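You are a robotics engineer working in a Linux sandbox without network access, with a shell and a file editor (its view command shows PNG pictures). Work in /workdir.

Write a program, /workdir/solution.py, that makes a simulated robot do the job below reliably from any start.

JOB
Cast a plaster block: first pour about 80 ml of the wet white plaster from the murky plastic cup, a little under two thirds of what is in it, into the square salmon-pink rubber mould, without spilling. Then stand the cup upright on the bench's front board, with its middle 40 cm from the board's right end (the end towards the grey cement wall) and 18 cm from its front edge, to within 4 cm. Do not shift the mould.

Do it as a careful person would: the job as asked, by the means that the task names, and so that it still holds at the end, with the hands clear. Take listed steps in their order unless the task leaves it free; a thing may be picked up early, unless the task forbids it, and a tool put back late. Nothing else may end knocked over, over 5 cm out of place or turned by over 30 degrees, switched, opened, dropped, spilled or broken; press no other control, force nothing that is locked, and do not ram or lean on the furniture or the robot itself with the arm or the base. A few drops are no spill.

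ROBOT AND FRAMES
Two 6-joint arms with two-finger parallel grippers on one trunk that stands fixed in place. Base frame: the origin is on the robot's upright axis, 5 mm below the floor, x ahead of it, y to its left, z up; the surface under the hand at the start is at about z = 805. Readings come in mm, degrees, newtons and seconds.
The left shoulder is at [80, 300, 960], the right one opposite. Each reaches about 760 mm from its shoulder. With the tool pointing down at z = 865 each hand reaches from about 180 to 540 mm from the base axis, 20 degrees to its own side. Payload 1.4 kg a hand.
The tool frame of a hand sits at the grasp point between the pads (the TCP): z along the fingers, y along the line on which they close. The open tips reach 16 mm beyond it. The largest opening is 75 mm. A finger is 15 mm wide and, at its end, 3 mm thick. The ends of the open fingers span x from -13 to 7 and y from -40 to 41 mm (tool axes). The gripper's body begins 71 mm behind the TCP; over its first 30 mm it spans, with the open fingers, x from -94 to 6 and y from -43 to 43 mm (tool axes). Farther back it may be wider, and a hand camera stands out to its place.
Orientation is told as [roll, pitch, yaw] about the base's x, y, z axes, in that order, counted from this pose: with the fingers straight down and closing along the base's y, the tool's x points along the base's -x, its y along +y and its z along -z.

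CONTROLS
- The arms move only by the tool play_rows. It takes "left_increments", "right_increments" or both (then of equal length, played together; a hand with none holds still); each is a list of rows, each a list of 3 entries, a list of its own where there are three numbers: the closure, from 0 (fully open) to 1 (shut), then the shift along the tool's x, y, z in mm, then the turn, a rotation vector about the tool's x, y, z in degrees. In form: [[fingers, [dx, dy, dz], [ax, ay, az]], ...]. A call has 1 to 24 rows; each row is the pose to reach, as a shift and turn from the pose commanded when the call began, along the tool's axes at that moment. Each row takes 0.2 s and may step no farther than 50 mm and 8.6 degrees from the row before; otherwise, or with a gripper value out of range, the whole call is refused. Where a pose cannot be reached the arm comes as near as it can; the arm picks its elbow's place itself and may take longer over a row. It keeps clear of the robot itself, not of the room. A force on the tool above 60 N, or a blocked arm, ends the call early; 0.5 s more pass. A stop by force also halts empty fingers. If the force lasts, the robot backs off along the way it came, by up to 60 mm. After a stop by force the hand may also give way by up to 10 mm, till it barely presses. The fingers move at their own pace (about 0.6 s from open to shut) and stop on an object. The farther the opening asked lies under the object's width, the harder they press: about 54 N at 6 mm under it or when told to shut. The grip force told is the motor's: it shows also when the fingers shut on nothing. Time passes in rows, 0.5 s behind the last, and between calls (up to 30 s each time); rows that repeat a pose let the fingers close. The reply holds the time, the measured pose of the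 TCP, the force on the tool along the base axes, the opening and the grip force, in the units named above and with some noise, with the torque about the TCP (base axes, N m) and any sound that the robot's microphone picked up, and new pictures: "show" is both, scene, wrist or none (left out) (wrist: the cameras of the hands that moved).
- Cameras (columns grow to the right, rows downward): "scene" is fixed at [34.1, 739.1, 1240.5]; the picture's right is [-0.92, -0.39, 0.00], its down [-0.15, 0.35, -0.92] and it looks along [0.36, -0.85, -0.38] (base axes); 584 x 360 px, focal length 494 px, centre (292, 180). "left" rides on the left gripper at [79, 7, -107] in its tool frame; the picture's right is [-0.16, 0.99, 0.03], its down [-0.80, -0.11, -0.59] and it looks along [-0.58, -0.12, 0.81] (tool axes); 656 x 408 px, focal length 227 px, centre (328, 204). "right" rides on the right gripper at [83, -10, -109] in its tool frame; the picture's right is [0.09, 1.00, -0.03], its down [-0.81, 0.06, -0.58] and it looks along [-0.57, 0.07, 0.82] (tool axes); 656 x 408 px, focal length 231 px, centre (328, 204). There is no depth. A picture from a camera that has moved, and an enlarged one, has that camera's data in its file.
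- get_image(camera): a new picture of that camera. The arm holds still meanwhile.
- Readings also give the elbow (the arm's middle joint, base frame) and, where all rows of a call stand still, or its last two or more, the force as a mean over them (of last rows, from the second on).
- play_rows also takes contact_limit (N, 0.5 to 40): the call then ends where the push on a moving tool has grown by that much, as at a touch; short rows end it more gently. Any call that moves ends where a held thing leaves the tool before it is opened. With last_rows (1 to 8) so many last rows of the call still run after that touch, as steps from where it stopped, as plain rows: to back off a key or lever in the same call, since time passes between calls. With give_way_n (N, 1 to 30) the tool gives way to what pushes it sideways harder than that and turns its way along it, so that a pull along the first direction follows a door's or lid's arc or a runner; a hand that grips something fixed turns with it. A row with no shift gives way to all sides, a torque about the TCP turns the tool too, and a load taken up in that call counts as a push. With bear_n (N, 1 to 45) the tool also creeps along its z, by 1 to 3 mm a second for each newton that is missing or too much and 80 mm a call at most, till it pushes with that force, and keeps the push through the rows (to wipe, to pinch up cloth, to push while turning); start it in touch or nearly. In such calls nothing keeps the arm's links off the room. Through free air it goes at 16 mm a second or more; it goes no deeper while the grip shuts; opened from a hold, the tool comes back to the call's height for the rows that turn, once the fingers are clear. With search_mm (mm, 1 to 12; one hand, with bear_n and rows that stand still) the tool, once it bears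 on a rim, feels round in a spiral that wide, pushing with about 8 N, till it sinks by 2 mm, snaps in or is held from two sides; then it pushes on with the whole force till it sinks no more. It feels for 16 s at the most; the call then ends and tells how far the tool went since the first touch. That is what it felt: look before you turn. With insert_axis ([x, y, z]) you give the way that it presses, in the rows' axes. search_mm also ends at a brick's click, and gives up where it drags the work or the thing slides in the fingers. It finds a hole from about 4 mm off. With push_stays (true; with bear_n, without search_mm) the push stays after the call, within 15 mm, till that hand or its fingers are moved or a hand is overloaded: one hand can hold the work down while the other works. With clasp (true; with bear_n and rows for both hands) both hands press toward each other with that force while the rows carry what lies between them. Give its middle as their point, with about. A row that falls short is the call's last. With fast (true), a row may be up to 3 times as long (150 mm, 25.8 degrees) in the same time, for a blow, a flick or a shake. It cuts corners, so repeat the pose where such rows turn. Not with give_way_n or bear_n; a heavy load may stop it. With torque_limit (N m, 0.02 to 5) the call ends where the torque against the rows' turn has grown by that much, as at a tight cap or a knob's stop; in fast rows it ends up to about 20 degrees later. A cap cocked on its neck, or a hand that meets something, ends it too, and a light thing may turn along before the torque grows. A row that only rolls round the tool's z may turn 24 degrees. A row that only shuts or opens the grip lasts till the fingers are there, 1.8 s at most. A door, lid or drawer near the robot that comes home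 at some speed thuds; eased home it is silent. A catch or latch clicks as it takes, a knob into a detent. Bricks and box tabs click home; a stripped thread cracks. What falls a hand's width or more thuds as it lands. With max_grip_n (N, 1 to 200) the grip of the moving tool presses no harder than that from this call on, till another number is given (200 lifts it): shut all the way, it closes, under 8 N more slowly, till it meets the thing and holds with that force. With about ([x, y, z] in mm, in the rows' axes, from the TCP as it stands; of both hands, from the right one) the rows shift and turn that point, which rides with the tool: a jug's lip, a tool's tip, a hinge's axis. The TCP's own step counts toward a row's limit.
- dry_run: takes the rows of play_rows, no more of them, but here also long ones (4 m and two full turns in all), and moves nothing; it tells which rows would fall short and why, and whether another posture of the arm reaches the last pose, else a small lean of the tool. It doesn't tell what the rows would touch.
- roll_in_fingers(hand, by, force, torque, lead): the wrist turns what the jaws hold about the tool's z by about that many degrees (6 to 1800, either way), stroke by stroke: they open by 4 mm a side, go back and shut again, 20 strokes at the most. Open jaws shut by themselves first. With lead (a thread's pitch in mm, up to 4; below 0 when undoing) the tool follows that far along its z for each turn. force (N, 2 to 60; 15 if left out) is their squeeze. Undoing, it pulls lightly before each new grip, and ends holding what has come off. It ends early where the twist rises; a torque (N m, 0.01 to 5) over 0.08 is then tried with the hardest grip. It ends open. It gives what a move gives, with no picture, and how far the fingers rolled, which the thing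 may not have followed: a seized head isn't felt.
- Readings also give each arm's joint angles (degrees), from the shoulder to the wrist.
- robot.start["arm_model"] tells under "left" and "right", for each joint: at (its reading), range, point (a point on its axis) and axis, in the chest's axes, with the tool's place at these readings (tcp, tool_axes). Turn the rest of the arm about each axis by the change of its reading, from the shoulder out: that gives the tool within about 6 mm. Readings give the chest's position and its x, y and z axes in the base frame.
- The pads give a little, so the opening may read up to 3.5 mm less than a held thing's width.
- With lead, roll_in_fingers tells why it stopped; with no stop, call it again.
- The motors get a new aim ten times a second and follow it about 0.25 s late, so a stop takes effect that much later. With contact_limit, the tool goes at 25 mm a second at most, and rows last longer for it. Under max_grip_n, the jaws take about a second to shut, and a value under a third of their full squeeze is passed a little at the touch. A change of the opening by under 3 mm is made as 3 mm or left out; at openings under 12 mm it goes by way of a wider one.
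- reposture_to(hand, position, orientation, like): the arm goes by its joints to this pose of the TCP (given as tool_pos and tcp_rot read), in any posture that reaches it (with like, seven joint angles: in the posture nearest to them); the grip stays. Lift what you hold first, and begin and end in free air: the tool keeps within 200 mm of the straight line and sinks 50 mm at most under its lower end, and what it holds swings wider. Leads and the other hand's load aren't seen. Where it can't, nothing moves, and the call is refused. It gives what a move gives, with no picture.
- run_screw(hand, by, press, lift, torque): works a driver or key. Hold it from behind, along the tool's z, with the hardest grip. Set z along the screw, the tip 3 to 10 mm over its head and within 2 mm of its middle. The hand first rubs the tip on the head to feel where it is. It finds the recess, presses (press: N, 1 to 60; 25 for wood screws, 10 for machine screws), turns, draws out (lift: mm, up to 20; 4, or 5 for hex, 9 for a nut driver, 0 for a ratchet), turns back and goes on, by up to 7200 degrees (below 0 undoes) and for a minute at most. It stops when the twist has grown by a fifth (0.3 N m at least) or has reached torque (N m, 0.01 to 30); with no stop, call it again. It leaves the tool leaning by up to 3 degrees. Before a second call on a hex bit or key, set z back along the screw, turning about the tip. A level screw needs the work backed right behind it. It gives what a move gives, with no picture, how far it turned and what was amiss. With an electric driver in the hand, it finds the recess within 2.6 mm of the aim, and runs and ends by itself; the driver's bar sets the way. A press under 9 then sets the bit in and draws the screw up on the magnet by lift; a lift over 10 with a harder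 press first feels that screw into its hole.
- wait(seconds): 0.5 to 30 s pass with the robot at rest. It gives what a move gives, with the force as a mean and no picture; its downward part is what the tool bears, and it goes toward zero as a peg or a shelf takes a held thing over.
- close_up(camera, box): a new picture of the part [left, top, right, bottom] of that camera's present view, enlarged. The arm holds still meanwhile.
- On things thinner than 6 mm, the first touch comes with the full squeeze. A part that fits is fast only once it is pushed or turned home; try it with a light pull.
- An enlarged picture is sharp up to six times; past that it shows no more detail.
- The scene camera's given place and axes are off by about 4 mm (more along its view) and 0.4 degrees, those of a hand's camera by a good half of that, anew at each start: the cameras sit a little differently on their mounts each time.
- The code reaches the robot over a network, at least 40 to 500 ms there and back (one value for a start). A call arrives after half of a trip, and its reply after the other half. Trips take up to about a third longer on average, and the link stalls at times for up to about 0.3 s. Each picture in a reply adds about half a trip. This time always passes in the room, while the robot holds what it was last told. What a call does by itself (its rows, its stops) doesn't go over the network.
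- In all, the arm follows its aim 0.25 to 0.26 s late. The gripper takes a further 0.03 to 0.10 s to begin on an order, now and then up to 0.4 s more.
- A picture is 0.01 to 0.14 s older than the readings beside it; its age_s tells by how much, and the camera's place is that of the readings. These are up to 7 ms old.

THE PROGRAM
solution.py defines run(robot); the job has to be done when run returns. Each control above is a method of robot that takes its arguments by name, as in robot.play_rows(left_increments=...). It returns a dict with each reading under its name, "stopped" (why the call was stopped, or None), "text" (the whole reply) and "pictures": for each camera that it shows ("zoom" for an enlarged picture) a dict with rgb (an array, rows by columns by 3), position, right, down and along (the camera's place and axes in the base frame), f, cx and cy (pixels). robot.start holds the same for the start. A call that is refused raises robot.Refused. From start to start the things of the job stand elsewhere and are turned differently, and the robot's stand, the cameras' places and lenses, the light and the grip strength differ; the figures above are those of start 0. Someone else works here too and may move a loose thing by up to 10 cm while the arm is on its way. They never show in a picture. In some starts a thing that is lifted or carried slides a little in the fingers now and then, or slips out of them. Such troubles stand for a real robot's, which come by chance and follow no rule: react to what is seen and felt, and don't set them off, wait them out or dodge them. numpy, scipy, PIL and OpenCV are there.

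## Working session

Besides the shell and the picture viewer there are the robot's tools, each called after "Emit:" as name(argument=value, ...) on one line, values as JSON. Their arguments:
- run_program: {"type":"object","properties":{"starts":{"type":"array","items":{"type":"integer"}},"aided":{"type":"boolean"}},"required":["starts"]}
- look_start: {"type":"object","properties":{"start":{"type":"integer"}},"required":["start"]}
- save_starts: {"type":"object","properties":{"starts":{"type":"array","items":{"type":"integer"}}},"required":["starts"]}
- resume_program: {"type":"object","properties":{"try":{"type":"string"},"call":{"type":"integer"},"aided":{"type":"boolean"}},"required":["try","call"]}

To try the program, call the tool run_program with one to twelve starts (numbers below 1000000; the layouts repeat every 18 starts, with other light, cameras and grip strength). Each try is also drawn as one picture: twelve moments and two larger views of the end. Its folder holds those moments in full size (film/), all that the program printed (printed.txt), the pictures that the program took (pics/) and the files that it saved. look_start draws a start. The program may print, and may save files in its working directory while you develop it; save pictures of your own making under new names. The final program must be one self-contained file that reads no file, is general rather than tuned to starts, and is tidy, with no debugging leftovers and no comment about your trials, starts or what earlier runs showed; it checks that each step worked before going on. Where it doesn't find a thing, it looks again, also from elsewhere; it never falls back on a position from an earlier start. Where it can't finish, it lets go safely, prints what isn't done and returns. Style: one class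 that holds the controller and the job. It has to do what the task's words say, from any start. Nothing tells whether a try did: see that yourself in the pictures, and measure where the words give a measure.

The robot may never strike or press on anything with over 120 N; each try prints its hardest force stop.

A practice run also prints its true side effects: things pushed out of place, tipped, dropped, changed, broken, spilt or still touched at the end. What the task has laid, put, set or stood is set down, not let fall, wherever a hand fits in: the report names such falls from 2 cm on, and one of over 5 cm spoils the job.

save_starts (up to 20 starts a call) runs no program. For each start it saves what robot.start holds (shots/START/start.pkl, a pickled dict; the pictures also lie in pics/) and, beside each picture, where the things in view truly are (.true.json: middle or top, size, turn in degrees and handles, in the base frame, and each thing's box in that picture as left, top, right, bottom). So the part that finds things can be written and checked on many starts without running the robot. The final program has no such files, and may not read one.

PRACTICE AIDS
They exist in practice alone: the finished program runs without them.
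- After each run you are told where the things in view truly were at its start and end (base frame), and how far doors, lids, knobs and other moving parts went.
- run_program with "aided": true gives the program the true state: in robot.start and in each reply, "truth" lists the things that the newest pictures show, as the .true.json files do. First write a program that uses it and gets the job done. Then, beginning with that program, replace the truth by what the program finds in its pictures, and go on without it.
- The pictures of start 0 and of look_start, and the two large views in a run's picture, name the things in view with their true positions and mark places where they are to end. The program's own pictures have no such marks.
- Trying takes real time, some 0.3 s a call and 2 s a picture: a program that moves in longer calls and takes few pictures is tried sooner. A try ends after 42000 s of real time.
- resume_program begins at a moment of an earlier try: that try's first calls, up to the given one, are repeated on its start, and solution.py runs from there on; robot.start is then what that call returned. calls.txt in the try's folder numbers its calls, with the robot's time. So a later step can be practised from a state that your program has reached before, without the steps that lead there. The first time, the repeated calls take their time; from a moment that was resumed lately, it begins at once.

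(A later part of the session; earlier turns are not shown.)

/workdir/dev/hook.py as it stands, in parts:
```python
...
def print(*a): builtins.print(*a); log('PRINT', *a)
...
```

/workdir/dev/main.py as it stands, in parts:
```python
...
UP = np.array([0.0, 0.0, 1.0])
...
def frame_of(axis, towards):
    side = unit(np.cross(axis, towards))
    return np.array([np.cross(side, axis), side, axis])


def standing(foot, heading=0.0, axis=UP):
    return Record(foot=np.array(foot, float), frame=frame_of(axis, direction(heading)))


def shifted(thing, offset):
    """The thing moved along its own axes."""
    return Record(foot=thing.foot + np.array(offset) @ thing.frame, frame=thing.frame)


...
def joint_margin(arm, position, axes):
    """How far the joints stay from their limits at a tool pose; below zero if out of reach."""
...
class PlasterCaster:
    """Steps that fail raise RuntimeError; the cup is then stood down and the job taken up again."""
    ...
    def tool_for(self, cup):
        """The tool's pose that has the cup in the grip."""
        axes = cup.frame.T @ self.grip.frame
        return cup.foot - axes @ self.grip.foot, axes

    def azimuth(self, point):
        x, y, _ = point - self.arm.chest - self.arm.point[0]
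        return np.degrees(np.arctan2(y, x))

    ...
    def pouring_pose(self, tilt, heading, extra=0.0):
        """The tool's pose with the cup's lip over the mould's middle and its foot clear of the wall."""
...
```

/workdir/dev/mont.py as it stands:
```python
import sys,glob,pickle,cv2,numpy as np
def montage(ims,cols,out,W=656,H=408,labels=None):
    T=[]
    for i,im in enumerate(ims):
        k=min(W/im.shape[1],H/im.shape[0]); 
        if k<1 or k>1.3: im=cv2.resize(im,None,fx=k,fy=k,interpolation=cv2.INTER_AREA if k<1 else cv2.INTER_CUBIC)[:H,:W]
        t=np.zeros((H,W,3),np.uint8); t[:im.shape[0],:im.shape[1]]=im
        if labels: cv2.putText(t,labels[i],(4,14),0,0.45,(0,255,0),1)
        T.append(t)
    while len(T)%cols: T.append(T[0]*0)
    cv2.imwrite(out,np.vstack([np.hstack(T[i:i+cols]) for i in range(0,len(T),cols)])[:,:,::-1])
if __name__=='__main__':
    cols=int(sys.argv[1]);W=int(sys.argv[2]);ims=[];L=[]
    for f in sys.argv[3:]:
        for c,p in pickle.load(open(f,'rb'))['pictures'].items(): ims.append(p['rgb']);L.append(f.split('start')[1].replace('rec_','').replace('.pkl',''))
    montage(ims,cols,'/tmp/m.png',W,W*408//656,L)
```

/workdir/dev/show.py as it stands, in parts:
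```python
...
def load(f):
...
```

```bash
cd /workdir/dev; cat hook.py; echo ------; cat x3.py; echo ------; cat show.py; ls /workdir /workdir/runs 2>/dev/null | head -80
```

```text
import pickle, traceback, time, builtins
np.set_printoptions(precision=1, suppress=True, linewidth=200)
LOG = open('log.txt', 'w')
def log(*a): builtins.print(*a, file=LOG, flush=True)
def print(*a): builtins.print(*a); log('PRINT', *a)
class Proxy:
    def __init__(s, r): s.r = r; s.start = r.start; s.Refused = r.Refused; s.T = {}; s.calls = 0; s.note(r.start)
    def note(s, rep):
        for t in rep.get('truth') or []: s.T[t['name']] = t
        if rep.get('pictures'): s.pic = list(rep['pictures'].values())[0]
        if rep.get('stopped') or 'sound' in rep.get('text', '').lower() or 'heard' in rep.get('text', '').lower(): log('TEXT', s.calls, rep.get('stopped'), rep['text'][:1500])
        return rep
    def __getattr__(s, n):
        def f(**k):
            s.calls += 1
            return s.note(getattr(s.r, n)(**k))
        return f
_pv = plaster_volume
def plaster_volume(view, cup, up, least, most):
    v = _pv(view, cup, up, least, most)
    log('  LEVEL', view.n, v, 'score %.2f level %.1f tilt %.1f' % (view.debug[0], *view.debug[2:]), 'range %.0f %.0f' % (least, most))
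    pickle.dump(dict(up=up, least=least, most=most, v=v, debug=view.debug), open(f'lev_{view.n:03d}.pkl', 'wb'))
    return v
class Dev(PlasterCaster):
    n = 0
    def where(s): return '>'.join(f.name for f in traceback.extract_stack()[:-2] if f.name in PlasterCaster.__dict__ and f.name not in ('work', 'move', 'view', 'measure'))
    def tr(s):
        c, m = s.robot.T.get('murky plastic cup'), s.robot.T.get('square block mould')
        return f"TRUE cup {c['centre']} t{c['tilt']} z{c['foot_top_z'][0]} mould {m['centre']}" if c and m else ''
    def view(s, camera, middle=None, radius=None, fingers=True):
        v = super().view(camera, middle, radius, fingers); s.n += 1; v.n = s.n
        g = s.grip
        pickle.dump(dict(pic=s.robot.pic, camera=camera, fingers=fingers, where=s.where(), T=dict(s.robot.T), tilt=s.tilt, grip=g and (g.foot, g.frame),
                         last={k: x for k, x in s.readings.items() if k not in ('pictures', 'text')}), open(f'v_{s.n:03d}.pkl', 'wb'))
        log(' view', s.n, camera, s.where(), s.tr())
        return v
    def measure(s, camera, kind, guess, shift, lean, fingers=True):
        r = super().measure(camera, kind, guess, shift, lean, fingers); t = s.debug
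        log('  FIT', s.n, camera, kind.name, 'ok' if r else 'NO', 'q%.2f' % t.quality, t.foot, 'd', t.foot - guess.foot, 'turn', rotvec(t.frame.T @ guess.frame), 'tilt %.1f' % angle_between(t.frame[2], UP))
        pickle.dump(dict(kind=kind.name, guess=(guess.foot, guess.frame), shift=shift, lean=lean, out=(t.foot, t.frame), q=t.quality, ok=bool(r)), open(f'fit_{s.n:03d}.pkl', 'wb'))
        return r
    def log_board(s, view, b):
        log('  FIT', s.n, 'right board q%.2f' % b.quality, b.foot, rotvec(b.frame.T))
        pickle.dump(dict(kind='board', out=(b.foot, b.frame), q=b.quality, ok=b.quality > BOARD.quality), open(f'fit_{s.n:03d}.pkl', 'wb'))
    def move(s, poses, speed=15.0, spin=5.0, hand='left', **o):
        try: super().move(poses, speed, spin, hand, **o)
        finally:
            p, R = s.pose(hand); r = s.readings
            log('mv', s.robot.calls, 't', r['clock'], hand[0], s.where(), p, 'err', p - poses[-1][0], rotvec(R @ poses[-1][1].T), 'F', r[hand + '_contact_force'], 'gap', r[hand + '_finger_gap'], r[hand + '_grasp_force'], 'tilt %.1f' % s.tilt)
def run(robot):
    t = time.process_time(); d = Dev(Proxy(robot))
    def level(tag):
        for cams in (('scene',), ('right',)):
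            c = d.search(CUP, cams)
            if c: log('CHECK', tag, cams[0], plaster_volume(c.view, c, c.frame[2], 5, 175), '%.2f' % c.view.debug[0])
    try:
        d.work(); log('END poured', d.poured, 'content', d.content, 'clock', d.readings['clock'], 'cpu', time.process_time() - t, 'calls', d.robot.calls); level('end')
    except Exception:
        print(traceback.format_exc()[-900:])
------

CFG=[(45,84,5,8),(45,84,5,15),(45,84,5,30),(55,83,4,30),(45,84,5,54)]
class Done(Exception): pass
class X(Dev):
    cl=0.
    def cup_in_fingers(s): return True
    def squeeze(s,F,n=8):
        s.robot.cl=1 if F else 0.62
        s.readings=s.robot.play_rows(left_increments=[[s.robot.cl,[0,0,0],[0,0,0]]]*n,max_grip_n=F or 20)
        return s.readings['left_finger_gap'],s.readings['left_grasp_force']
    def tt(s):
        s.view('left'); return s.robot.T['murky plastic cup']['tilt']
    def set_fingers(s,shut): s.squeeze(0,4)
    def go(s):
        s.mould=s.find(MOULD);cup=s.find(CUP); h=s.azimuth(cup.foot); cup=standing(cup.foot,h); s.squeeze(0,4)
        for k,(dip,H,b,F) in enumerate(CFG):
            d=np.radians(dip)
            s.grip=shifted(Record(foot=np.zeros(3),frame=frame_of(np.array([-np.cos(d),0,-np.sin(d)]),UP)),[b,31,-H])
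            for back,up,sh,le in [(50,55,15,3),(0,30,5,1),(0,0,5,1),(0,0,4,1)][k>0:]:
                s.settle(s.tool_for(shifted(cup,[-back,0,up])),tolerance=2+up/10,speed=7+back/3)
                c=s.measure('left',CUP,cup,sh,le)
                if c: cup=standing(c.foot,h,c.frame[2])
            rel=cup.frame@(s.pose()[0]-cup.foot)
            g=s.squeeze(F-.1,10); o=[s.tt()]
            up=shifted(cup,UP*28); s.settle(s.tool_for(up),tolerance=5,speed=8); o+=[s.tt()]
            s.measure('left',CUP,s.held_cup(),4,4)
            for ax,t in ((1,30),(0,-30),(0,0)):
                s.settle(s.tool_for(turned(up,rot(up.frame[ax]*t),up.foot+60*UP)),tolerance=5,spin=4); s.readings=s.robot.wait(seconds=2); o.append(s.tt())
                if t: s.view('scene',up.foot+50*UP,110)
            log('X',dip,H,b,F,rel,g,o,s.readings['left_finger_gap'])
            s.stand_down(cup); cup=standing(np.r_[s.site.foot[:2],cup.foot[2]],h,cup.frame[2])
class P2(Proxy):
    cl=0
    def play_rows(s,**k):
        for r in k.get('left_increments',[]): r[0]=s.cl
        s.calls+=1
        return s.note(s.r.play_rows(**k))
def run(robot):
    d=X(P2(robot))
    try: d.go_to_lookout('right',0); d.go()
    except (Done,RuntimeError) as e: print(e)
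------
import sys,glob,pickle,os
from main import *
from mont import montage
np.set_printoptions(precision=1,suppress=True,linewidth=200)
K=dict(cup=CUP,mould=MOULD,board=BOARD)
def th(t): return Record(foot=t[0].copy(),frame=t[1].copy())
def load(f):
    d=pickle.load(open(f,'rb'));v=make_view(d['pic']);v.rgb=d['pic']['rgb'];v.d=d;c=d['camera']
    v.name=f.split('start')[1].replace('v_','')[:-4]
    if c!='scene':
        v.tcp=np.array(d['last'][c+'_tool_pos']);v.R=Rotation.from_euler('xyz',d['last'][c+'_tcp_rot'],degrees=True).as_matrix()@TOOL_DOWN
        mask_gripper(v,v.tcp,v.R,d['last'][c+'_finger_gap'],d['fingers'])
    for k in('fit','lev'):
        g=f.replace('/v_',f'/{k}_');setattr(v,k,pickle.load(open(g,'rb')) if os.path.exists(g) else None)
    return v
def draw(v,groups,crop=True,gain=None,col=(0,255,0)):
    im=v.rgb;o=np.zeros(2);k=1
    P=np.vstack([project(v,g[0]) for g in groups]) if groups else np.zeros((0,2,2))
    if crop and groups:
        lo=P.reshape(-1,2).min(0);hi=P.reshape(-1,2).max(0);m=0.15*(hi-lo).max()
        lo=np.clip(lo-m,0,[im.shape[1]-9,im.shape[0]-9]).astype(int);hi=np.maximum(hi+m,lo+9).astype(int)
        im=im[lo[1]:hi[1],lo[0]:hi[0]];o=lo;k=400/max(im.shape[:2])
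    im=np.clip(im*(gain or 120/np.median(im.max(2))),0,255).astype(np.uint8)
    im=cv2.resize(im,None,fx=k,fy=k,interpolation=cv2.INTER_CUBIC)
    for a,b in np.clip((P-o+0.5)*k-0.5,-2000,2000):
        a,b=0.65*a+0.35*b,0.35*a+0.65*b
        cv2.line(im,tuple((a*16).astype(int)),tuple((b*16).astype(int)),col,1,cv2.LINE_AA,4)
    return im
def render(v,crop=True):
    g=K[v.fit['kind']].outline(v,th(v.fit['out'])) if v.fit else []
    if v.lev: g+=[(chords(x[::3]),) for x in v.lev['debug'][1]]
    return draw(v,g,crop),v.name+(' q%.2f'%v.fit['q'] if v.fit else '')
def pick(run,pat):
    import re
    out=[]
    for r in sorted(glob.glob(f'/workdir/runs/{run}'),key=lambda s:(s.split('start')[0],int(s.split('start')[1]))):
        L=open(r+'/log.txt').read().split('\n')
        for i,l in enumerate(L):
            if l.startswith(' view') and re.search(pat,l.split('TRUE')[0].rstrip()+' '+(L[i+1].strip() if 'FIT' in L[i+1] else '')): out.append(f'{r}/v_{int(l.split()[1]):03d}.pkl')
    return out
if __name__=='__main__':
    run,pat,cols,W,H=sys.argv[1:6];fs=pick(run,pat)
    if len(sys.argv)>7: fs=eval('fs[%s]'%sys.argv[7])
    ims,L=zip(*[render(load(f),len(sys.argv)<7 or sys.argv[6]=='c') for f in fs[:48]]);print(len(fs))
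    montage(list(ims),int(cols),'/tmp/m.png',int(W),int(H),L)
/workdir:
dev
pics
runs
shots
solution.py
start0

/workdir/runs:
003_start18
003_start36
004_start36
005_start36
007_start0
007_start1
007_start10
007_start11
007_start2
007_start3
007_start4
007_start5
007_start6
007_start7
007_start8
007_start9
008_start0
008_start1
008_start2
008_start3
008_start4
008_start5
009_start0
009_start1
009_start10
009_start11
009_start2
009_start3
009_start4
009_start5
009_start6
009_start7
009_start8
009_start9
010_start0
010_start1
010_start2
010_start4
010_start5
010_start8
011_start0
011_start1
011_start2
011_start4
011_start5
```

```bash
cd /workdir/dev; sed -n 268,362p main.py; wc -l main.py
```

```text
    count = int(reach / step) + 30
    spots = (middle[:, None, None] + np.arange(-count, count + 1)[:, None, None] * step * normal[:, None, None]
             + np.linspace(-0.48, 0.48, 24)[:, None] * along[:, None, None])
    colour = cv2.GaussianBlur(view.colour, (0, 0), step) if step > 0.8 else view.colour
    drop = -6.3 * ndimage.gaussian_filter1d(sample(colour, spots).mean(2), 2.5, axis=1, order=1)
    seen = ndimage.minimum_filter1d(sample(view.free, spots).min(2), 11, axis=1) > 0
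    seen[:, [0, -1]] = False
    drop /= 1.5 * np.median(np.abs(drop[seen]), axis=0) + 0.003 if seen.any() else 1
    strength = 2.5 * np.tanh(np.log1p((drop ** 2).sum(-1) / 4) / 2.5) + 0.8 * np.tanh((drop * falls[:, None]).sum(-1) / 3)
    usual = (strength * seen).sum(1, keepdims=True) / np.maximum(seen.sum(1, keepdims=True), 1)
    return pieces.mean(1), normal / step, np.where(seen, strength - usual, 0.3), seen


def fit(view, kind, thing, spread):
    """Shift and turn a thing, from coarse to fine, till its outline lies on the picture's edges.

    spread tells how far off it may be: three shifts and three turns, along the base's axes.
    """
    random = np.random.default_rng(0)
    spread, total = np.array(spread, float) + 1e-3, np.zeros(6)
    scale, width = pixels_per_mm(view, thing.foot), max(spread[:3].max(), 4)
    for share, blur in ((1, width / 6), (0.4, width / 12), (0.2, 0.4), (0.08, 0.3)):
        spots, normal, table, seen = edge_evidence(view, kind.outline(view, thing), 3 * share * width * scale,
                                                   max(blur * scale, 1.0))
        middle = shifted(thing, UP * kind.height / 2).foot
        motions = list(np.eye(3)) + [np.cross(axis, spots - middle) for axis in np.radians(np.eye(3))]
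        slopes = np.array([((project(view, spots + m / 2) - project(view, spots - m / 2)) * normal).sum(1)
                           for m in motions])
        rows, zero = np.arange(len(table)), table.shape[1] // 2
        mean, scatter = np.zeros(6), np.diag((share * spread) ** 2)
        for count in [12000] + [1500] * 9:
            changes = random.multivariate_normal(mean, scatter, count)
            changes[0] = mean
            at = np.clip(zero + changes @ slopes, 0, 2 * zero - 1e-3)
            low = at.astype(int)
            found = table[rows, low] * (1 + low - at) + table[rows, low + 1] * (at - low)
            best = np.argsort(0.5 * (((total + changes) / spread) ** 2).sum(1) - found.sum(1))[:40]
            mean, scatter = changes[best[:10]].mean(0), 1.5 * np.cov(changes[best].T) + 1e-8 * np.eye(6)
        change = changes[best[0]]
        total += change
        thing = turned(thing, rot(change[3:]), middle)
        thing.foot += change[:3]
    visible = seen[rows, low[best[0]]]
    thing.quality = found[best[0]][visible].sum() / max(visible.sum(), 0.6 * len(visible))
    return thing


def plaster_volume(view, cup, up, least, most):
    """The volume in the cup, from the near and the far shore of the plaster; None if they don't show."""
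    frame = frame_of(cup.frame[2], view.eye - cup.foot)
    tilt, slope = angle_between(up, frame[2]), -(frame @ up)[:2] / (frame @ up)[2]
    levels = [h for h in np.arange(CUP_FLOOR, CUP_HEIGHT, 0.3) if least <= cup_volume(h, tilt) <= most]
    leans = np.radians(np.arange(-6, 6.1, 1.0))
    level, ahead, aside = (grid.reshape(-1, 1, 1) for grid in np.meshgrid(levels, leans, leans))
    angle = np.radians(np.linspace(-58, 58, 24) + [[0], [180]])
    rise = (slope[0] + ahead) * np.cos(angle) + (slope[1] + aside) * np.sin(angle)
    radius = (cup_radius(level) - CUP_WALL) / (1 - CUP_TAPER * rise)
    shores = cup.foot + np.stack([radius * np.cos(angle), radius * np.sin(angle), level + radius * rise], -1) @ frame
    light = cv2.GaussianBlur(view.colour[..., LIGHT], (0, 0), 0.5 * pixels_per_mm(view, cup.foot))
    steps, _ = contrast(view, light, shores + 0.8 * up, shores - 0.8 * up, 1)
    scores = np.sqrt(np.abs(np.arcsinh(steps / 0.03).mean(-1))).sum(-1) - 10 * (ahead ** 2 + aside ** 2).ravel()
    best = scores.argmax()
    view.debug = (scores[best], shores[best], level.ravel()[best], tilt)  #DEV
    return cup_volume(level.ravel()[best], tilt) if scores[best] > 1.8 else None


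# ---------------------------------------------------------------- the controller and the job

class PlasterCaster:
    """Steps that fail raise RuntimeError; the cup is then stood down and the job taken up again."""

    def __init__(self, robot):
        self.robot = robot
        self.readings = robot.start
        model = {key: np.array(value, float) for key, value in robot.start["arm_model"]["left"].items()}
        joints = model["axis"].any(axis=1)
        self.arm = Record(chest=np.array(robot.start["chest position"]), tcp=model["tcp"], tool_axes=model["tool_axes"],
                          **{key: model[key][joints] for key in ("at", "range", "point", "axis")})
        self.commanded_axes = {hand: self.pose(hand)[1] for hand in LOOKOUTS}
        self.holding = False
        self.grip = None  # the cup in the tool's frame
        self.site = None  # where the cup last stood, as the left hand sees it
        self.mould = None  # as the survey saw it
        self.target = None  # the mould as the left hand sees it, while the cup is over it
        self.place = None  # where the cup is to end, as the right hand sees it
        self.tilt = 0.0
        self.content = None
        self.poured = 0.0
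        self.placed = False

    # ---- moving

    def pose(self, hand="left"):
        turn = Rotation.from_euler("xyz", self.readings[hand + "_tcp_rot"], degrees=True).as_matrix()
        return np.array(self.readings[hand + "_tool_pos"], float), turn @ TOOL_DOWN
670 main.py
```

```bash
cd /workdir/runs; grep -h -E '^X|TEXT|PRINT' 011_*/log.txt | cut -c1-700; echo; cat 011_start2/log.txt | cut -c1-260 | tail -50
```

```text
X 45 84 5 8 [ -4.9 -30.7  83.6] (5.9, 32.0) [0, 9, 27, 38, 13] 5.3
X 45 84 5 15 [ -5.9 -31.4  82.7] (5.9, 17.0) [1, 7, 28, 37, 8] 5.6
X 45 84 5 30 [ -5.9 -31.4  83.5] (5.6, 33.5) [1, 7, 28, 36, 9] 5.3
X 55 83 4 30 [ -3.6 -29.8  82.3] (5.3, 32.3) [1, 7, 29, 36, 7] 5.0
X 45 84 5 54 [ -5.  -30.8  82.8] (5.6, 54.0) [2, 6, 28, 36, 6] 5.0
X 45 84 5 8 [ -5.2 -32.7  82.6] (6.1, 7.9) [1, 7, 27, 37, 9] 5.5
X 45 84 5 15 [ -4.7 -30.7  83.1] (5.8, 17.4) [1, 7, 30, 37, 8] 5.4
X 45 84 5 30 [ -5.  -31.8  83.3] (5.2, 29.0) [1, 6, 30, 36, 6] 5.0
PRINT the left arm does not reach its pose
X 45 84 5 8 [ -8.4 -29.9  83.2] (5.5, 12.0) [0, 8, 27, 37, 7] 5.1
X 45 84 5 15 [ -4.3 -30.9  83.3] (6.1, 16.1) [1, 9, 24, 32, 10] 3.6
TEXT 123 stopped in row 3 (left hand): the held thing left the tool; the commanded pose is now the measured one clock: 131.8
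PRINT the left arm was stopped: stopped in row 3 (left hand): the held thing left the tool; the commanded pose is now the measured one
X 45 84 5 8 [ -5.5 -30.   82. ] (8.0, 10.7) [0, 8, 26, 38, 9] 5.8
X 45 84 5 15 [ -3.7 -30.8  83.4] (8.4, 13.1) [0, 7, 28, 37, 8] 6.2
X 45 84 5 30 [ -3.7 -31.2  83.2] (6.8, 27.9) [1, 6, 27, 37, 6] 6.0
PRINT the left arm does not reach its pose
X 45 84 5 8 [ -4.8 -32.8  84.8] (6.0, 8.0) [1, 8, 27, 37, 9] 5.4
X 45 84 5 15 [ -5.1 -32.2  82.8] (6.0, 13.2) [1, 5, 28, 34, 6] 5.7
X 45 84 5 30 [ -4.1 -32.5  82.2] (5.7, 30.0) [0, 1, 29, 31, 2] 5.7
PRINT the left arm does not reach its pose

 view 32 scene  TRUE cup [411.0, -69.0, 862.0] t32 z805.0 mould [492.0, 201.0, 811.0]
mv 95 t 102.5 l settle [392.6 -67.7 906. ] err [-3.2  3.5 -0.1] [-0.2  1.1 -2.1] F [2.2, -1.7, -4.1] gap 3.6 13.9 tilt 0.0
 view 33 left  TRUE cup [416.0, -61.0, 857.0] t10 z806.0 mould [492.0, 201.0, 811.0]
X 45 84 5 15 [ -4.3 -30.9  83.3] (6.1, 16.1) [1, 9, 24, 32, 10] 3.6
mv 98 t 106.5 l stand_down>settle [397.1 -72.2 905.5] err [ 1.4 -1.1 11.4] [-0.4 -0.6 -0.5] F [1.3, -2.1, -0.2] gap 3.6 14.5 tilt 0.0
mv 99 t 107.6 l stand_down>settle [396.8 -72.7 897. ] err [ 1.1 -1.6  2.9] [-0.3 -0.6 -0.1] F [-0.1, 0.2, 0.9] gap 3.6 13.9 tilt 0.0
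mv 100 t 108.5 l stand_down>settle [396.3 -71.7 893.5] err [ 0.6 -0.6 -0.6] [-0.2 -0.2  0.3] F [-1.8, 2.2, -1.5] gap 3.6 14.5 tilt 0.0
mv 101 t 109.4 l stand_down [396.3 -71.7 891.2] err [ 0.  -0.   1.7] [ 0.1  0.1 -0.1] F [0.4, -0.8, 0.3] gap 3.6 13.8 tilt 0.0
mv 102 t 110.3 l stand_down [397.3 -72.5 890.8] err [ 1.  -0.8  3.6] [-0.4 -0.3  0.1] F [0.8, -0.5, 1.0] gap 3.6 13.8 tilt 0.0
mv 103 t 111.2 l stand_down [397.2 -73.4 890.3] err [-0.1 -0.9  3.5] [-0.4 -0.2 -0.1] F [-0.5, -0.6, 2.0] gap 3.6 14.2 tilt 0.0
 view 34 left stand_down TRUE cup [421.0, -66.0, 843.0] t10 z793.0 mould [492.0, 201.0, 811.0]
 view 35 left stand_down TRUE cup [421.0, -72.0, 840.0] t0 z797.0 mould [492.0, 201.0, 811.0]
mv 107 t 115.8 l settle [401.7 -76.1 900.6] err [ 3.6 -1.4 -7.5] [-0.6 -0.9  0.5] F [-4.7, 4.9, -3.2] gap 28.5 0.0 tilt 0.0
mv 108 t 116.9 l settle [398.7 -74.8 904.2] err [ 0.6 -0.1 -3.9] [0.4 0.  0. ] F [0.0, 0.5, -1.3] gap 28.5 0.0 tilt 0.0
 view 36 left  TRUE cup [421.0, -72.0, 840.0] t0 z797.0 mould [492.0, 201.0, 811.0]
  FIT 36 left cup ok q1.42 [420.7 -66.1 794.7] d [ -2.1 -10.7   0.6] turn [-0.4  0.6 -0. ] tilt 0.9
mv 111 t 119.1 l settle [399.  -86.8 896.4] err [ 2.3 -2.2 17.3] [-0.9 -1.2 -0. ] F [0.3, 1.2, 2.9] gap 28.5 0.1 tilt 0.0
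mv 112 t 120.4 l settle [396.4 -84.9 877.5] err [-0.3 -0.3 -1.6] [0.  0.2 0.1] F [-0.4, 1.8, 0.4] gap 28.5 0.1 tilt 0.0
 view 37 left  TRUE cup [421.0, -72.0, 840.0] t0 z797.0 mould [492.0, 201.0, 811.0]
  FIT 37 left cup ok q1.31 [419.8 -64.4 794.4] d [-0.9  1.7 -0.3] turn [ 0.9  0.2 -0. ] tilt 1.5
mv 115 t 121.9 l settle [395.1 -83.6 876.3] err [-1.   0.7 -2.3] [-0.2  0.1 -0.2] F [0.2, 1.8, 0.8] gap 28.5 0.1 tilt 0.0
mv 116 t 122.8 l settle [395.3 -83.7 876.7] err [-0.8  0.6 -1.9] [-0.1  0.1 -0. ] F [-5.8, 7.2, 0.1] gap 28.5 0.0 tilt 0.0
mv 117 t 123.7 l settle [396.3 -84.5 879. ] err [ 0.2 -0.2  0.4] [-0.1  0.1 -0. ] F [-3.8, 3.9, -1.1] gap 28.5 0.1 tilt 0.0
 view 38 left  TRUE cup [421.0, -72.0, 840.0] t0 z797.0 mould [492.0, 201.0, 811.0]
  FIT 38 left cup ok q1.29 [419.7 -64.4 795.2] d [-0.1  0.   0.8] turn [ 0.2  0.  -0. ] tilt 1.6
 view 39 left  TRUE cup [419.0, -68.0, 840.0] t0 z797.0 mould [492.0, 201.0, 811.0]
mv 122 t 130.1 l settle [392.4 -79.1 885. ] err [ -4.2   6.  -22.3] [2.6 1.8 0.1] F [-0.2, 0.2, -3.4] gap 4.8 30.0 tilt 0.0
TEXT 123 stopped in row 3 (left hand): the held thing left the tool; the commanded pose is now the measured one clock: 131.8
left_tool_pos: [399.6, -88.1, 916.8]
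left_tcp_rot: [-0.3, -44.3, -44.6]
left_contact_force: [-0.3, -0.2, 0.1]
left_torque: [-0.01, -0.01, -0.01]
left_finger_gap: 0.0
left_grasp_force: 39.3
left_joint angles: [49.5, 26.8, 0.0, 94.4, 14.6, 93.1, 3.5]
left_elbow: [150.0, 194.0, 1196.0]
right_tool_pos: [312.7, -329.9, 998.8]
right_tcp_rot: [-0.3, 0.1, -0.2]
right_contact_force: [0.8, 0.7, 1.3]
right_torque: [0.0, 0.0, 0.01]
right_finger_gap: 75.0
right_grasp_force: 0.0
right_joint angles: [-5.7, 5.9, 0.0, 94.2, 80.0, 90.3, -5.4]
right_elbow: [107.0, -305.0, 1222.9]
left joints allow a turn about the tool's z of: [120.0, -110.0]
chest position: [0.0, 0.1, 960.0]
chest axes: [[1.0, 0.0, 0.0], [0.0, 1.0, 0.0], [0.0, 0.0, 1.0]]
stopped in row 3 (left hand): the held thing left the tool; the commanded pose is now the measured one
mv 123 t 131.8 l settle [399.6 -88.1 916.8] err [ 3.  -3.   9.5] [-0.8 -0.5 -0.1] F [-0.3, -0.2, 0.1] gap 0.0 39.3 tilt 0.0
PRINT the left arm was stopped: stopped in row 3 (left hand): the held thing left the tool; the commanded pose is now the measured one
```

View /workdir/start0/pics/000_scene.png

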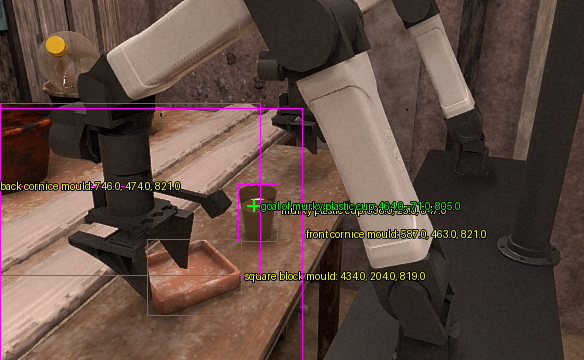

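```bash
cd /workdir/dev; sed -n 362,392p main.py; cat > reach3.py <<'EOF'
import pickle,json,glob
import main
from main import *
np.set_printoptions(precision=0,suppress=True,linewidth=220)
class R: pass
S=[]
for s in range(36):
    r=R(); r.start=pickle.load(open(f'/workdir/shots/{s}/start.pkl','rb')); T={}
    for f in glob.glob(f'/workdir/shots/{s}/**/*.true.json',recursive=True):
        j=json.load(open(f)); j=j if isinstance(j,list) else j.get('things',j)
        for t in j: T[t['name']]=t
    S.append((r,T))
print(S[0][1]['murky plastic cup'],S[0][1]['square block mould'])
for r,T in S[:36]:
    print(np.array(T['murky plastic cup']['centre']),np.array(T['square block mould']['centre']),end=' | ')
def grip(dip):
    d=np.radians(dip)
    return shifted(Record(foot=np.zeros(3),frame=frame_of(np.array([-np.cos(d),0,-np.sin(d)]),UP)),[5,31,-83])
pickle.dump([(r.start['arm_model'],r.start['chest position'],T) for r,T in S],open('/tmp/S.pkl','wb'))
p=PlasterCaster(S[0][0])
G=[(464,-71),(514,-80),(466,-124),(462,-165),(463,-32),(502,-148),(520,-150),(535,-165)]
print()
for dip in (37,41,45,50,55):
    p.grip=grip(dip)
    def m(x,y,ups):
        f=np.array([x,y,805.]);c=standing(f,p.azimuth(f))
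        return min(joint_margin(p.arm,*p.tool_for(shifted(c,[-b,0,u]))) for b,u in ups)
    print(dip,'pick',np.sort([m(*T['murky plastic cup']['centre'][:2],[(60,50),(0,0),(0,60)]) for r,T in S])[:8],'goal',np.array([m(*g,[(0,0),(0,60)]) for g in G]))
    for side in (60,75,90,105):
        main.POUR_SIDE=side;o=[]
        for sw in (-15,0,15,30,45):
            ms=[]
            for r,T in S[:18]:
                f=np.r_[T['square block mould']['centre'][:2],815.];p.target=standing(f)
                ms.append(min(joint_margin(p.arm,*p.pouring_pose(t,p.azimuth(f)+sw)) for t in (0,40,85)))
            o.append(min(ms))
        print('   side',side,np.array(o))
EOF
python3 reach3.py
```

```text
        return np.array(self.readings[hand + "_tool_pos"], float), turn @ TOOL_DOWN

    def move(self, poses, speed=15.0, spin=5.0, hand="left", **options):
        """Go through poses, at so many mm and degrees a row. Steps count from the readings, which cancels sag."""
        path = [self.pose(hand)]
        for position, axes in poses:
            start, start_axes = path[-1]
            shift, turn = position - start, rotvec(axes @ start_axes.T)
            count = int(max(length(shift) / speed, length(turn) / spin)) + 1
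            path += [(start + shift * i / count, rot(turn * i / count) @ start_axes) for i in range(1, count + 1)]
        closure = float(self.holding and hand == "left")
        for first in range(0, len(path) - 1, 24):
            (start, start_axes), commanded = path[first], self.commanded_axes[hand]
            rows = [[closure, ((position - start) @ commanded).tolist(), (rotvec(axes @ start_axes.T) @ commanded).tolist()]
                    for position, axes in path[first + 1:first + 25]]
            self.readings = self.robot.play_rows(**{hand + "_increments": rows}, **options)
            self.commanded_axes[hand] = commanded @ rot(rows[-1][2])
            if self.readings["stopped"] or length(rotvec(self.commanded_axes[hand] @ self.pose(hand)[1].T)) > 10:
                self.commanded_axes[hand] = self.pose(hand)[1]
            if closure and not self.cup_in_fingers():
                raise RuntimeError("the cup is not in the fingers")
            if self.readings["stopped"]:
                raise RuntimeError(f"the {hand} arm was stopped: {self.readings['stopped']}")

    def settle(self, pose, tolerance=3.0, **options):
        """Go to a pose and take out what the soft joints leave over."""
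        for _ in range(4):
            self.move([pose], **options)
            position, axes = self.pose()
            miss = max(length(pose[0] - position), 2 * length(rotvec(pose[1] @ axes.T)))
            if miss < tolerance:
{'name': 'murky plastic cup', 'centre': [398.0, 25.0, 847.0], 'size': [69.0, 67.0, 85.0], 'yaw': 69.0, 'tilt': 0, 'foot_top_z': [805.0, 890.0], 'box': [0, 163, 98, 280]} {'name': 'square block mould', 'centre': [434.0, 204.0, 819.0], 'size': [130.0, 130.0, 28.0], 'yaw': 58.0, 'tilt': 0, 'foot_top_z': [805.0, 833.0], 'box': [171, 110, 338, 267]}
[398.  25. 847.] [434. 204. 819.] | [445. -17. 837.] [424. 237. 809.] | [422. -48. 840.] [492. 201. 811.] | [362.  24. 840.] [493. 315. 812.] | [424. -27. 852.] [478. 215. 823.] | [473.  54. 844.] [389. 205. 816.] | [473. 148. 851.] [323. 284. 822.] | [ 415. -101.  838.] [464. 239. 809.] | [505. -52. 836.] [534. 203. 808.] | [464.  72. 840.] [456. 324. 811.] | [404.  30. 850.] [346. 181. 822.] | [420. 118. 837.] [419. 274. 808.] | [424.  15. 834.] [362. 186. 805.] | [398. -75. 838.] [447. 176. 809.] | [376.  57. 851.] [385. 262. 823.] | [454.   6. 837.] [427. 227. 809.] | [428.   2. 844.] [446. 214. 816.] | [418.  82. 840.] [382. 252. 811.] | [398.  25. 847.] [434. 204. 819.] | [445. -17. 837.] [424. 237. 809.] | [422. -48. 840.] [492. 201. 811.] | [362.  24. 840.] [493. 315. 812.] | [424. -27. 852.] [478. 215. 823.] | [473.  54. 844.] [389. 205. 816.] | [473. 148. 851.] [323. 284. 822.] | [ 415. -101.  838.] [464. 239. 809.] | [505. -52. 836.] [534. 204. 808.] | [464.  72. 840.] [456. 324. 811.] | [404.  30. 850.] [346. 181. 822.] | [420. 118. 837.] [419. 274. 808.] | [424.  15. 834.] [362. 186. 805.] | [398. -75. 838.] [447. 176. 809.] | [376.  57. 851.] [385. 262. 823.] | [454.   6. 837.] [427. 227. 809.]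 | [428.   2. 844.] [446. 214. 816.] | [418.  82. 840.] [382. 252. 811.] | 
37 pick [31. 31. 32. 32. 33. 33. 35. 35.] goal [74. 75. 76. 67. 67. 60. 53. 37.]
   side 60 [-98.  23.  25.  26.  13.]
   side 75 [ 13.  13.  15.   2. -54.]
   side 90 [   1.    5.  -38.  -79. -156.]
   side 105 [-466. -429. -360. -629. -464.]
41 pick [35. 35. 36. 36. 37. 37. 39. 39.] goal [73. 67. 68. 59. 71. 51. 41. -3.]
   side 60 [-146.   11.   24.   26.   15.]
   side 75 [  8.  13.  17.   5. -40.]
   side 90 [   2.    8.  -21.  -63. -162.]
   side 105 [-415. -347. -388. -606. -526.]
45 pick [40. 40. 40. 40. 41. 41. 43. 43.] goal [ 65.  58.  59.  49.  68.  38.  16. -20.]
   side 60 [-185.  -55.   22.   24.   18.]
   side 75 [-28.  12.  14.   8. -23.]
   side 90 [  -5.    5.   -4.  -48. -166.]
   side 105 [-393. -296. -404. -560. -602.]
50 pick [45. 45. 46. 46. 47. 47. 49. 49.] goal [ 55.  46.  48.  28.  59.  -9. -21. -38.]
   side 60 [-230.  -98.   21.   21.   22.]
   side 75 [-121.   11.   12.   12.   -2.]
   side 90 [-42.   2.   4. -31. -66.]
   side 105 [-273. -264. -268. -510. -625.]
55 pick [40. 40. 47. 47. 50. 50. 51. 51.] goal [ 45.  28.  34. -17.  49. -28. -40. -50.]
   side 60 [-283. -159.   13.   19.   22.]
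   side 75 [-215.    7.   11.   15.    3.]
   side 90 [-70.   3.   8. -13. -53.]
   side 105 [-263. -248. -200. -319. -551.]
```

```bash
cd /workdir/dev; sed -n 1,200p ../runs/011_start2/log.txt | cut -c1-220 | sed -n 60,100p; python3 show.py '011_start[02]' 'view \d+ (left|scene)' 6 330 250 n '8:26'
```

```text
  FIT 23 left cup ok q1.47 [419.8 -51.8 793.8] d [-6.1 -6.6 -0. ] turn [0.4 0.3 0. ] tilt 1.2
mv 68 t 72.3 l settle [397.2 -73.9 893.1] err [ 1.7 -2.2 15.3] [-1.2 -0.9 -0.5] F [-1.5, 3.4, 2.3] gap 28.3 0.0 tilt 0.0
mv 69 t 73.6 l settle [395.3 -72.5 878.6] err [-0.2 -0.8  0.8] [-0.3 -0.1 -0.1] F [0.9, 0.9, 2.1] gap 28.3 0.0 tilt 0.0
 view 24 left  TRUE cup [419.0, -57.0, 840.0] t0 z797.0 mould [492.0, 201.0, 811.0]
  FIT 24 left cup ok q1.24 [420.2 -52.  793.9] d [ 0.4 -0.1  0.1] turn [-0.5 -0.3 -0. ] tilt 0.6
mv 72 t 75.2 l settle [396.2 -71.4 877.4] err [ 0.8 -0.2 -0.5] [0.2 0.3 0.1] F [1.3, -2.2, 1.6] gap 28.3 0.0 tilt 0.0
 view 25 left  TRUE cup [419.0, -57.0, 840.0] t0 z797.0 mould [492.0, 201.0, 811.0]
  FIT 25 left cup ok q1.29 [420.5 -51.8 794.1] d [0.4 0.2 0.3] turn [-0.1 -0.1 -0. ] tilt 0.5
 view 26 left  TRUE cup [418.0, -55.0, 840.0] t1 z797.0 mould [492.0, 201.0, 811.0]
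mv 77 t 81.7 l settle [390.2 -64.1 883.5] err [ -5.6   7.1 -22.6] [2.3 2.  0.1] F [2.4, -2.2, -3.8] gap 5.5 13.3 tilt 0.0
mv 78 t 83.3 l settle [390.8 -67.2 898.1] err [-5.  4. -8.] [1.1 1.7 0. ] F [-2.6, 3.1, -5.0] gap 4.8 9.1 tilt 0.0
mv 79 t 84.4 l settle [395.4 -71.4 905.8] err [-0.4 -0.2 -0.3] [ 0.1  0.5 -0.2] F [-0.7, 0.1, -2.8] gap 4.6 14.2 tilt 0.0
 view 27 left  TRUE cup [416.0, -63.0, 862.0] t9 z812.0 mould [492.0, 201.0, 811.0]
 view 28 left  TRUE cup [416.0, -63.0, 862.0] t10 z812.0 mould [492.0, 201.0, 811.0]
  FIT 28 left cup ok q1.61 [415.2 -63.2 818.5] d [ -4.4 -11.   -3.1] turn [-9.3  0.9 -0.1] tilt 8.9
mv 83 t 88.0 l settle [409.6 -90.6 929.5] err [  4.8 -10.6  24.5] [-3.  -3.  -0.4] F [-7.8, 6.7, -3.6] gap 3.6 14.1 tilt 0.0
mv 84 t 89.2 l settle [407.4 -79.3 902.1] err [ 2.6  0.7 -2.9] [ 0.1 -0.   0.2] F [6.4, -8.0, 0.0] gap 3.6 14.0 tilt 0.0
 view 29 left  TRUE cup [410.0, -56.0, 847.0] t24 z790.0 mould [492.0, 201.0, 811.0]
 view 30 scene  TRUE cup [410.0, -56.0, 847.0] t24 z790.0 mould [492.0, 201.0, 811.0]
mv 89 t 95.7 l settle [405.2 -55.6 905.8] err [ -2.    4.1 -12.7] [2.4 1.3 0.8] F [4.8, -4.7, -2.0] gap 3.6 13.9 tilt 0.0
mv 90 t 96.7 l settle [406.2 -59.1 916.4] err [-1.   0.6 -2.1] [-0.   0.4  0.2] F [2.3, -3.2, -3.8] gap 3.6 13.7 tilt 0.0
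 view 31 left  TRUE cup [411.0, -69.0, 862.0] t32 z805.0 mould [492.0, 201.0, 811.0]
 view 32 scene  TRUE cup [411.0, -69.0, 862.0] t32 z805.0 mould [492.0, 201.0, 811.0]
mv 95 t 102.5 l settle [392.6 -67.7 906. ] err [-3.2  3.5 -0.1] [-0.2  1.1 -2.1] F [2.2, -1.7, -4.1] gap 3.6 13.9 tilt 0.0
 view 33 left  TRUE cup [416.0, -61.0, 857.0] t10 z806.0 mould [492.0, 201.0, 811.0]
X 45 84 5 15 [ -4.3 -30.9  83.3] (6.1, 16.1) [1, 9, 24, 32, 10] 3.6
mv 98 t 106.5 l stand_down>settle [397.1 -72.2 905.5] err [ 1.4 -1.1 11.4] [-0.4 -0.6 -0.5] F [1.3, -2.1, -0.2] gap 3.6 14.5 tilt 0.0
mv 99 t 107.6 l stand_down>settle [396.8 -72.7 897. ] err [ 1.1 -1.6  2.9] [-0.3 -0.6 -0.1] F [-0.1, 0.2, 0.9] gap 3.6 13.9 tilt 0.0
mv 100 t 108.5 l stand_down>settle [396.3 -71.7 893.5] err [ 0.6 -0.6 -0.6] [-0.2 -0.2  0.3] F [-1.8, 2.2, -1.5] gap 3.6 14.5 tilt 0.0
mv 101 t 109.4 l stand_down [396.3 -71.7 891.2] err [ 0.  -0.   1.7] [ 0.1  0.1 -0.1] F [0.4, -0.8, 0.3] gap 3.6 13.8 tilt 0.0
mv 102 t 110.3 l stand_down [397.3 -72.5 890.8] err [ 1.  -0.8  3.6] [-0.4 -0.3  0.1] F [0.8, -0.5, 1.0] gap 3.6 13.8 tilt 0.0
mv 103 t 111.2 l stand_down [397.2 -73.4 890.3] err [-0.1 -0.9  3.5] [-0.4 -0.2 -0.1] F [-0.5, -0.6, 2.0] gap 3.6 14.2 tilt 0.0
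 view 34 left stand_down TRUE cup [421.0, -66.0, 843.0] t10 z793.0 mould [492.0, 201.0, 811.0]
 view 35 left stand_down TRUE cup [421.0, -72.0, 840.0] t0 z797.0 mould [492.0, 201.0, 811.0]
mv 107 t 115.8 l settle [401.7 -76.1 900.6] err [ 3.6 -1.4 -7.5] [-0.6 -0.9  0.5] F [-4.7, 4.9, -3.2] gap 28.5 0.0 tilt 0.0
mv 108 t 116.9 l settle [398.7 -74.8 904.2] err [ 0.6 -0.1 -3.9] [0.4 0.  0. ] F [0.0, 0.5, -1.3] gap 28.5 0.0 tilt 0.0
 view 36 left  TRUE cup [421.0, -72.0, 840.0] t0 z797.0 mould [492.0, 201.0, 811.0]
  FIT 36 left cup ok q1.42 [420.7 -66.1 794.7] d [ -2.1 -10.7   0.6] turn [-0.4  0.6 -0. ] tilt 0.9
mv 111 t 119.1 l settle [399.  -86.8 896.4] err [ 2.3 -2.2 17.3] [-0.9 -1.2 -0. ] F [0.3, 1.2, 2.9] gap 28.5 0.1 tilt 0.0
mv 112 t 120.4 l settle [396.4 -84.9 877.5] err [-0.3 -0.3 -1.6] [0.  0.2 0.1] F [-0.4, 1.8, 0.4] gap 28.5 0.1 tilt 0.0
 view 37 left  TRUE cup [421.0, -72.0, 840.0] t0 z797.0 mould [492.0, 201.0, 811.0]
18
```

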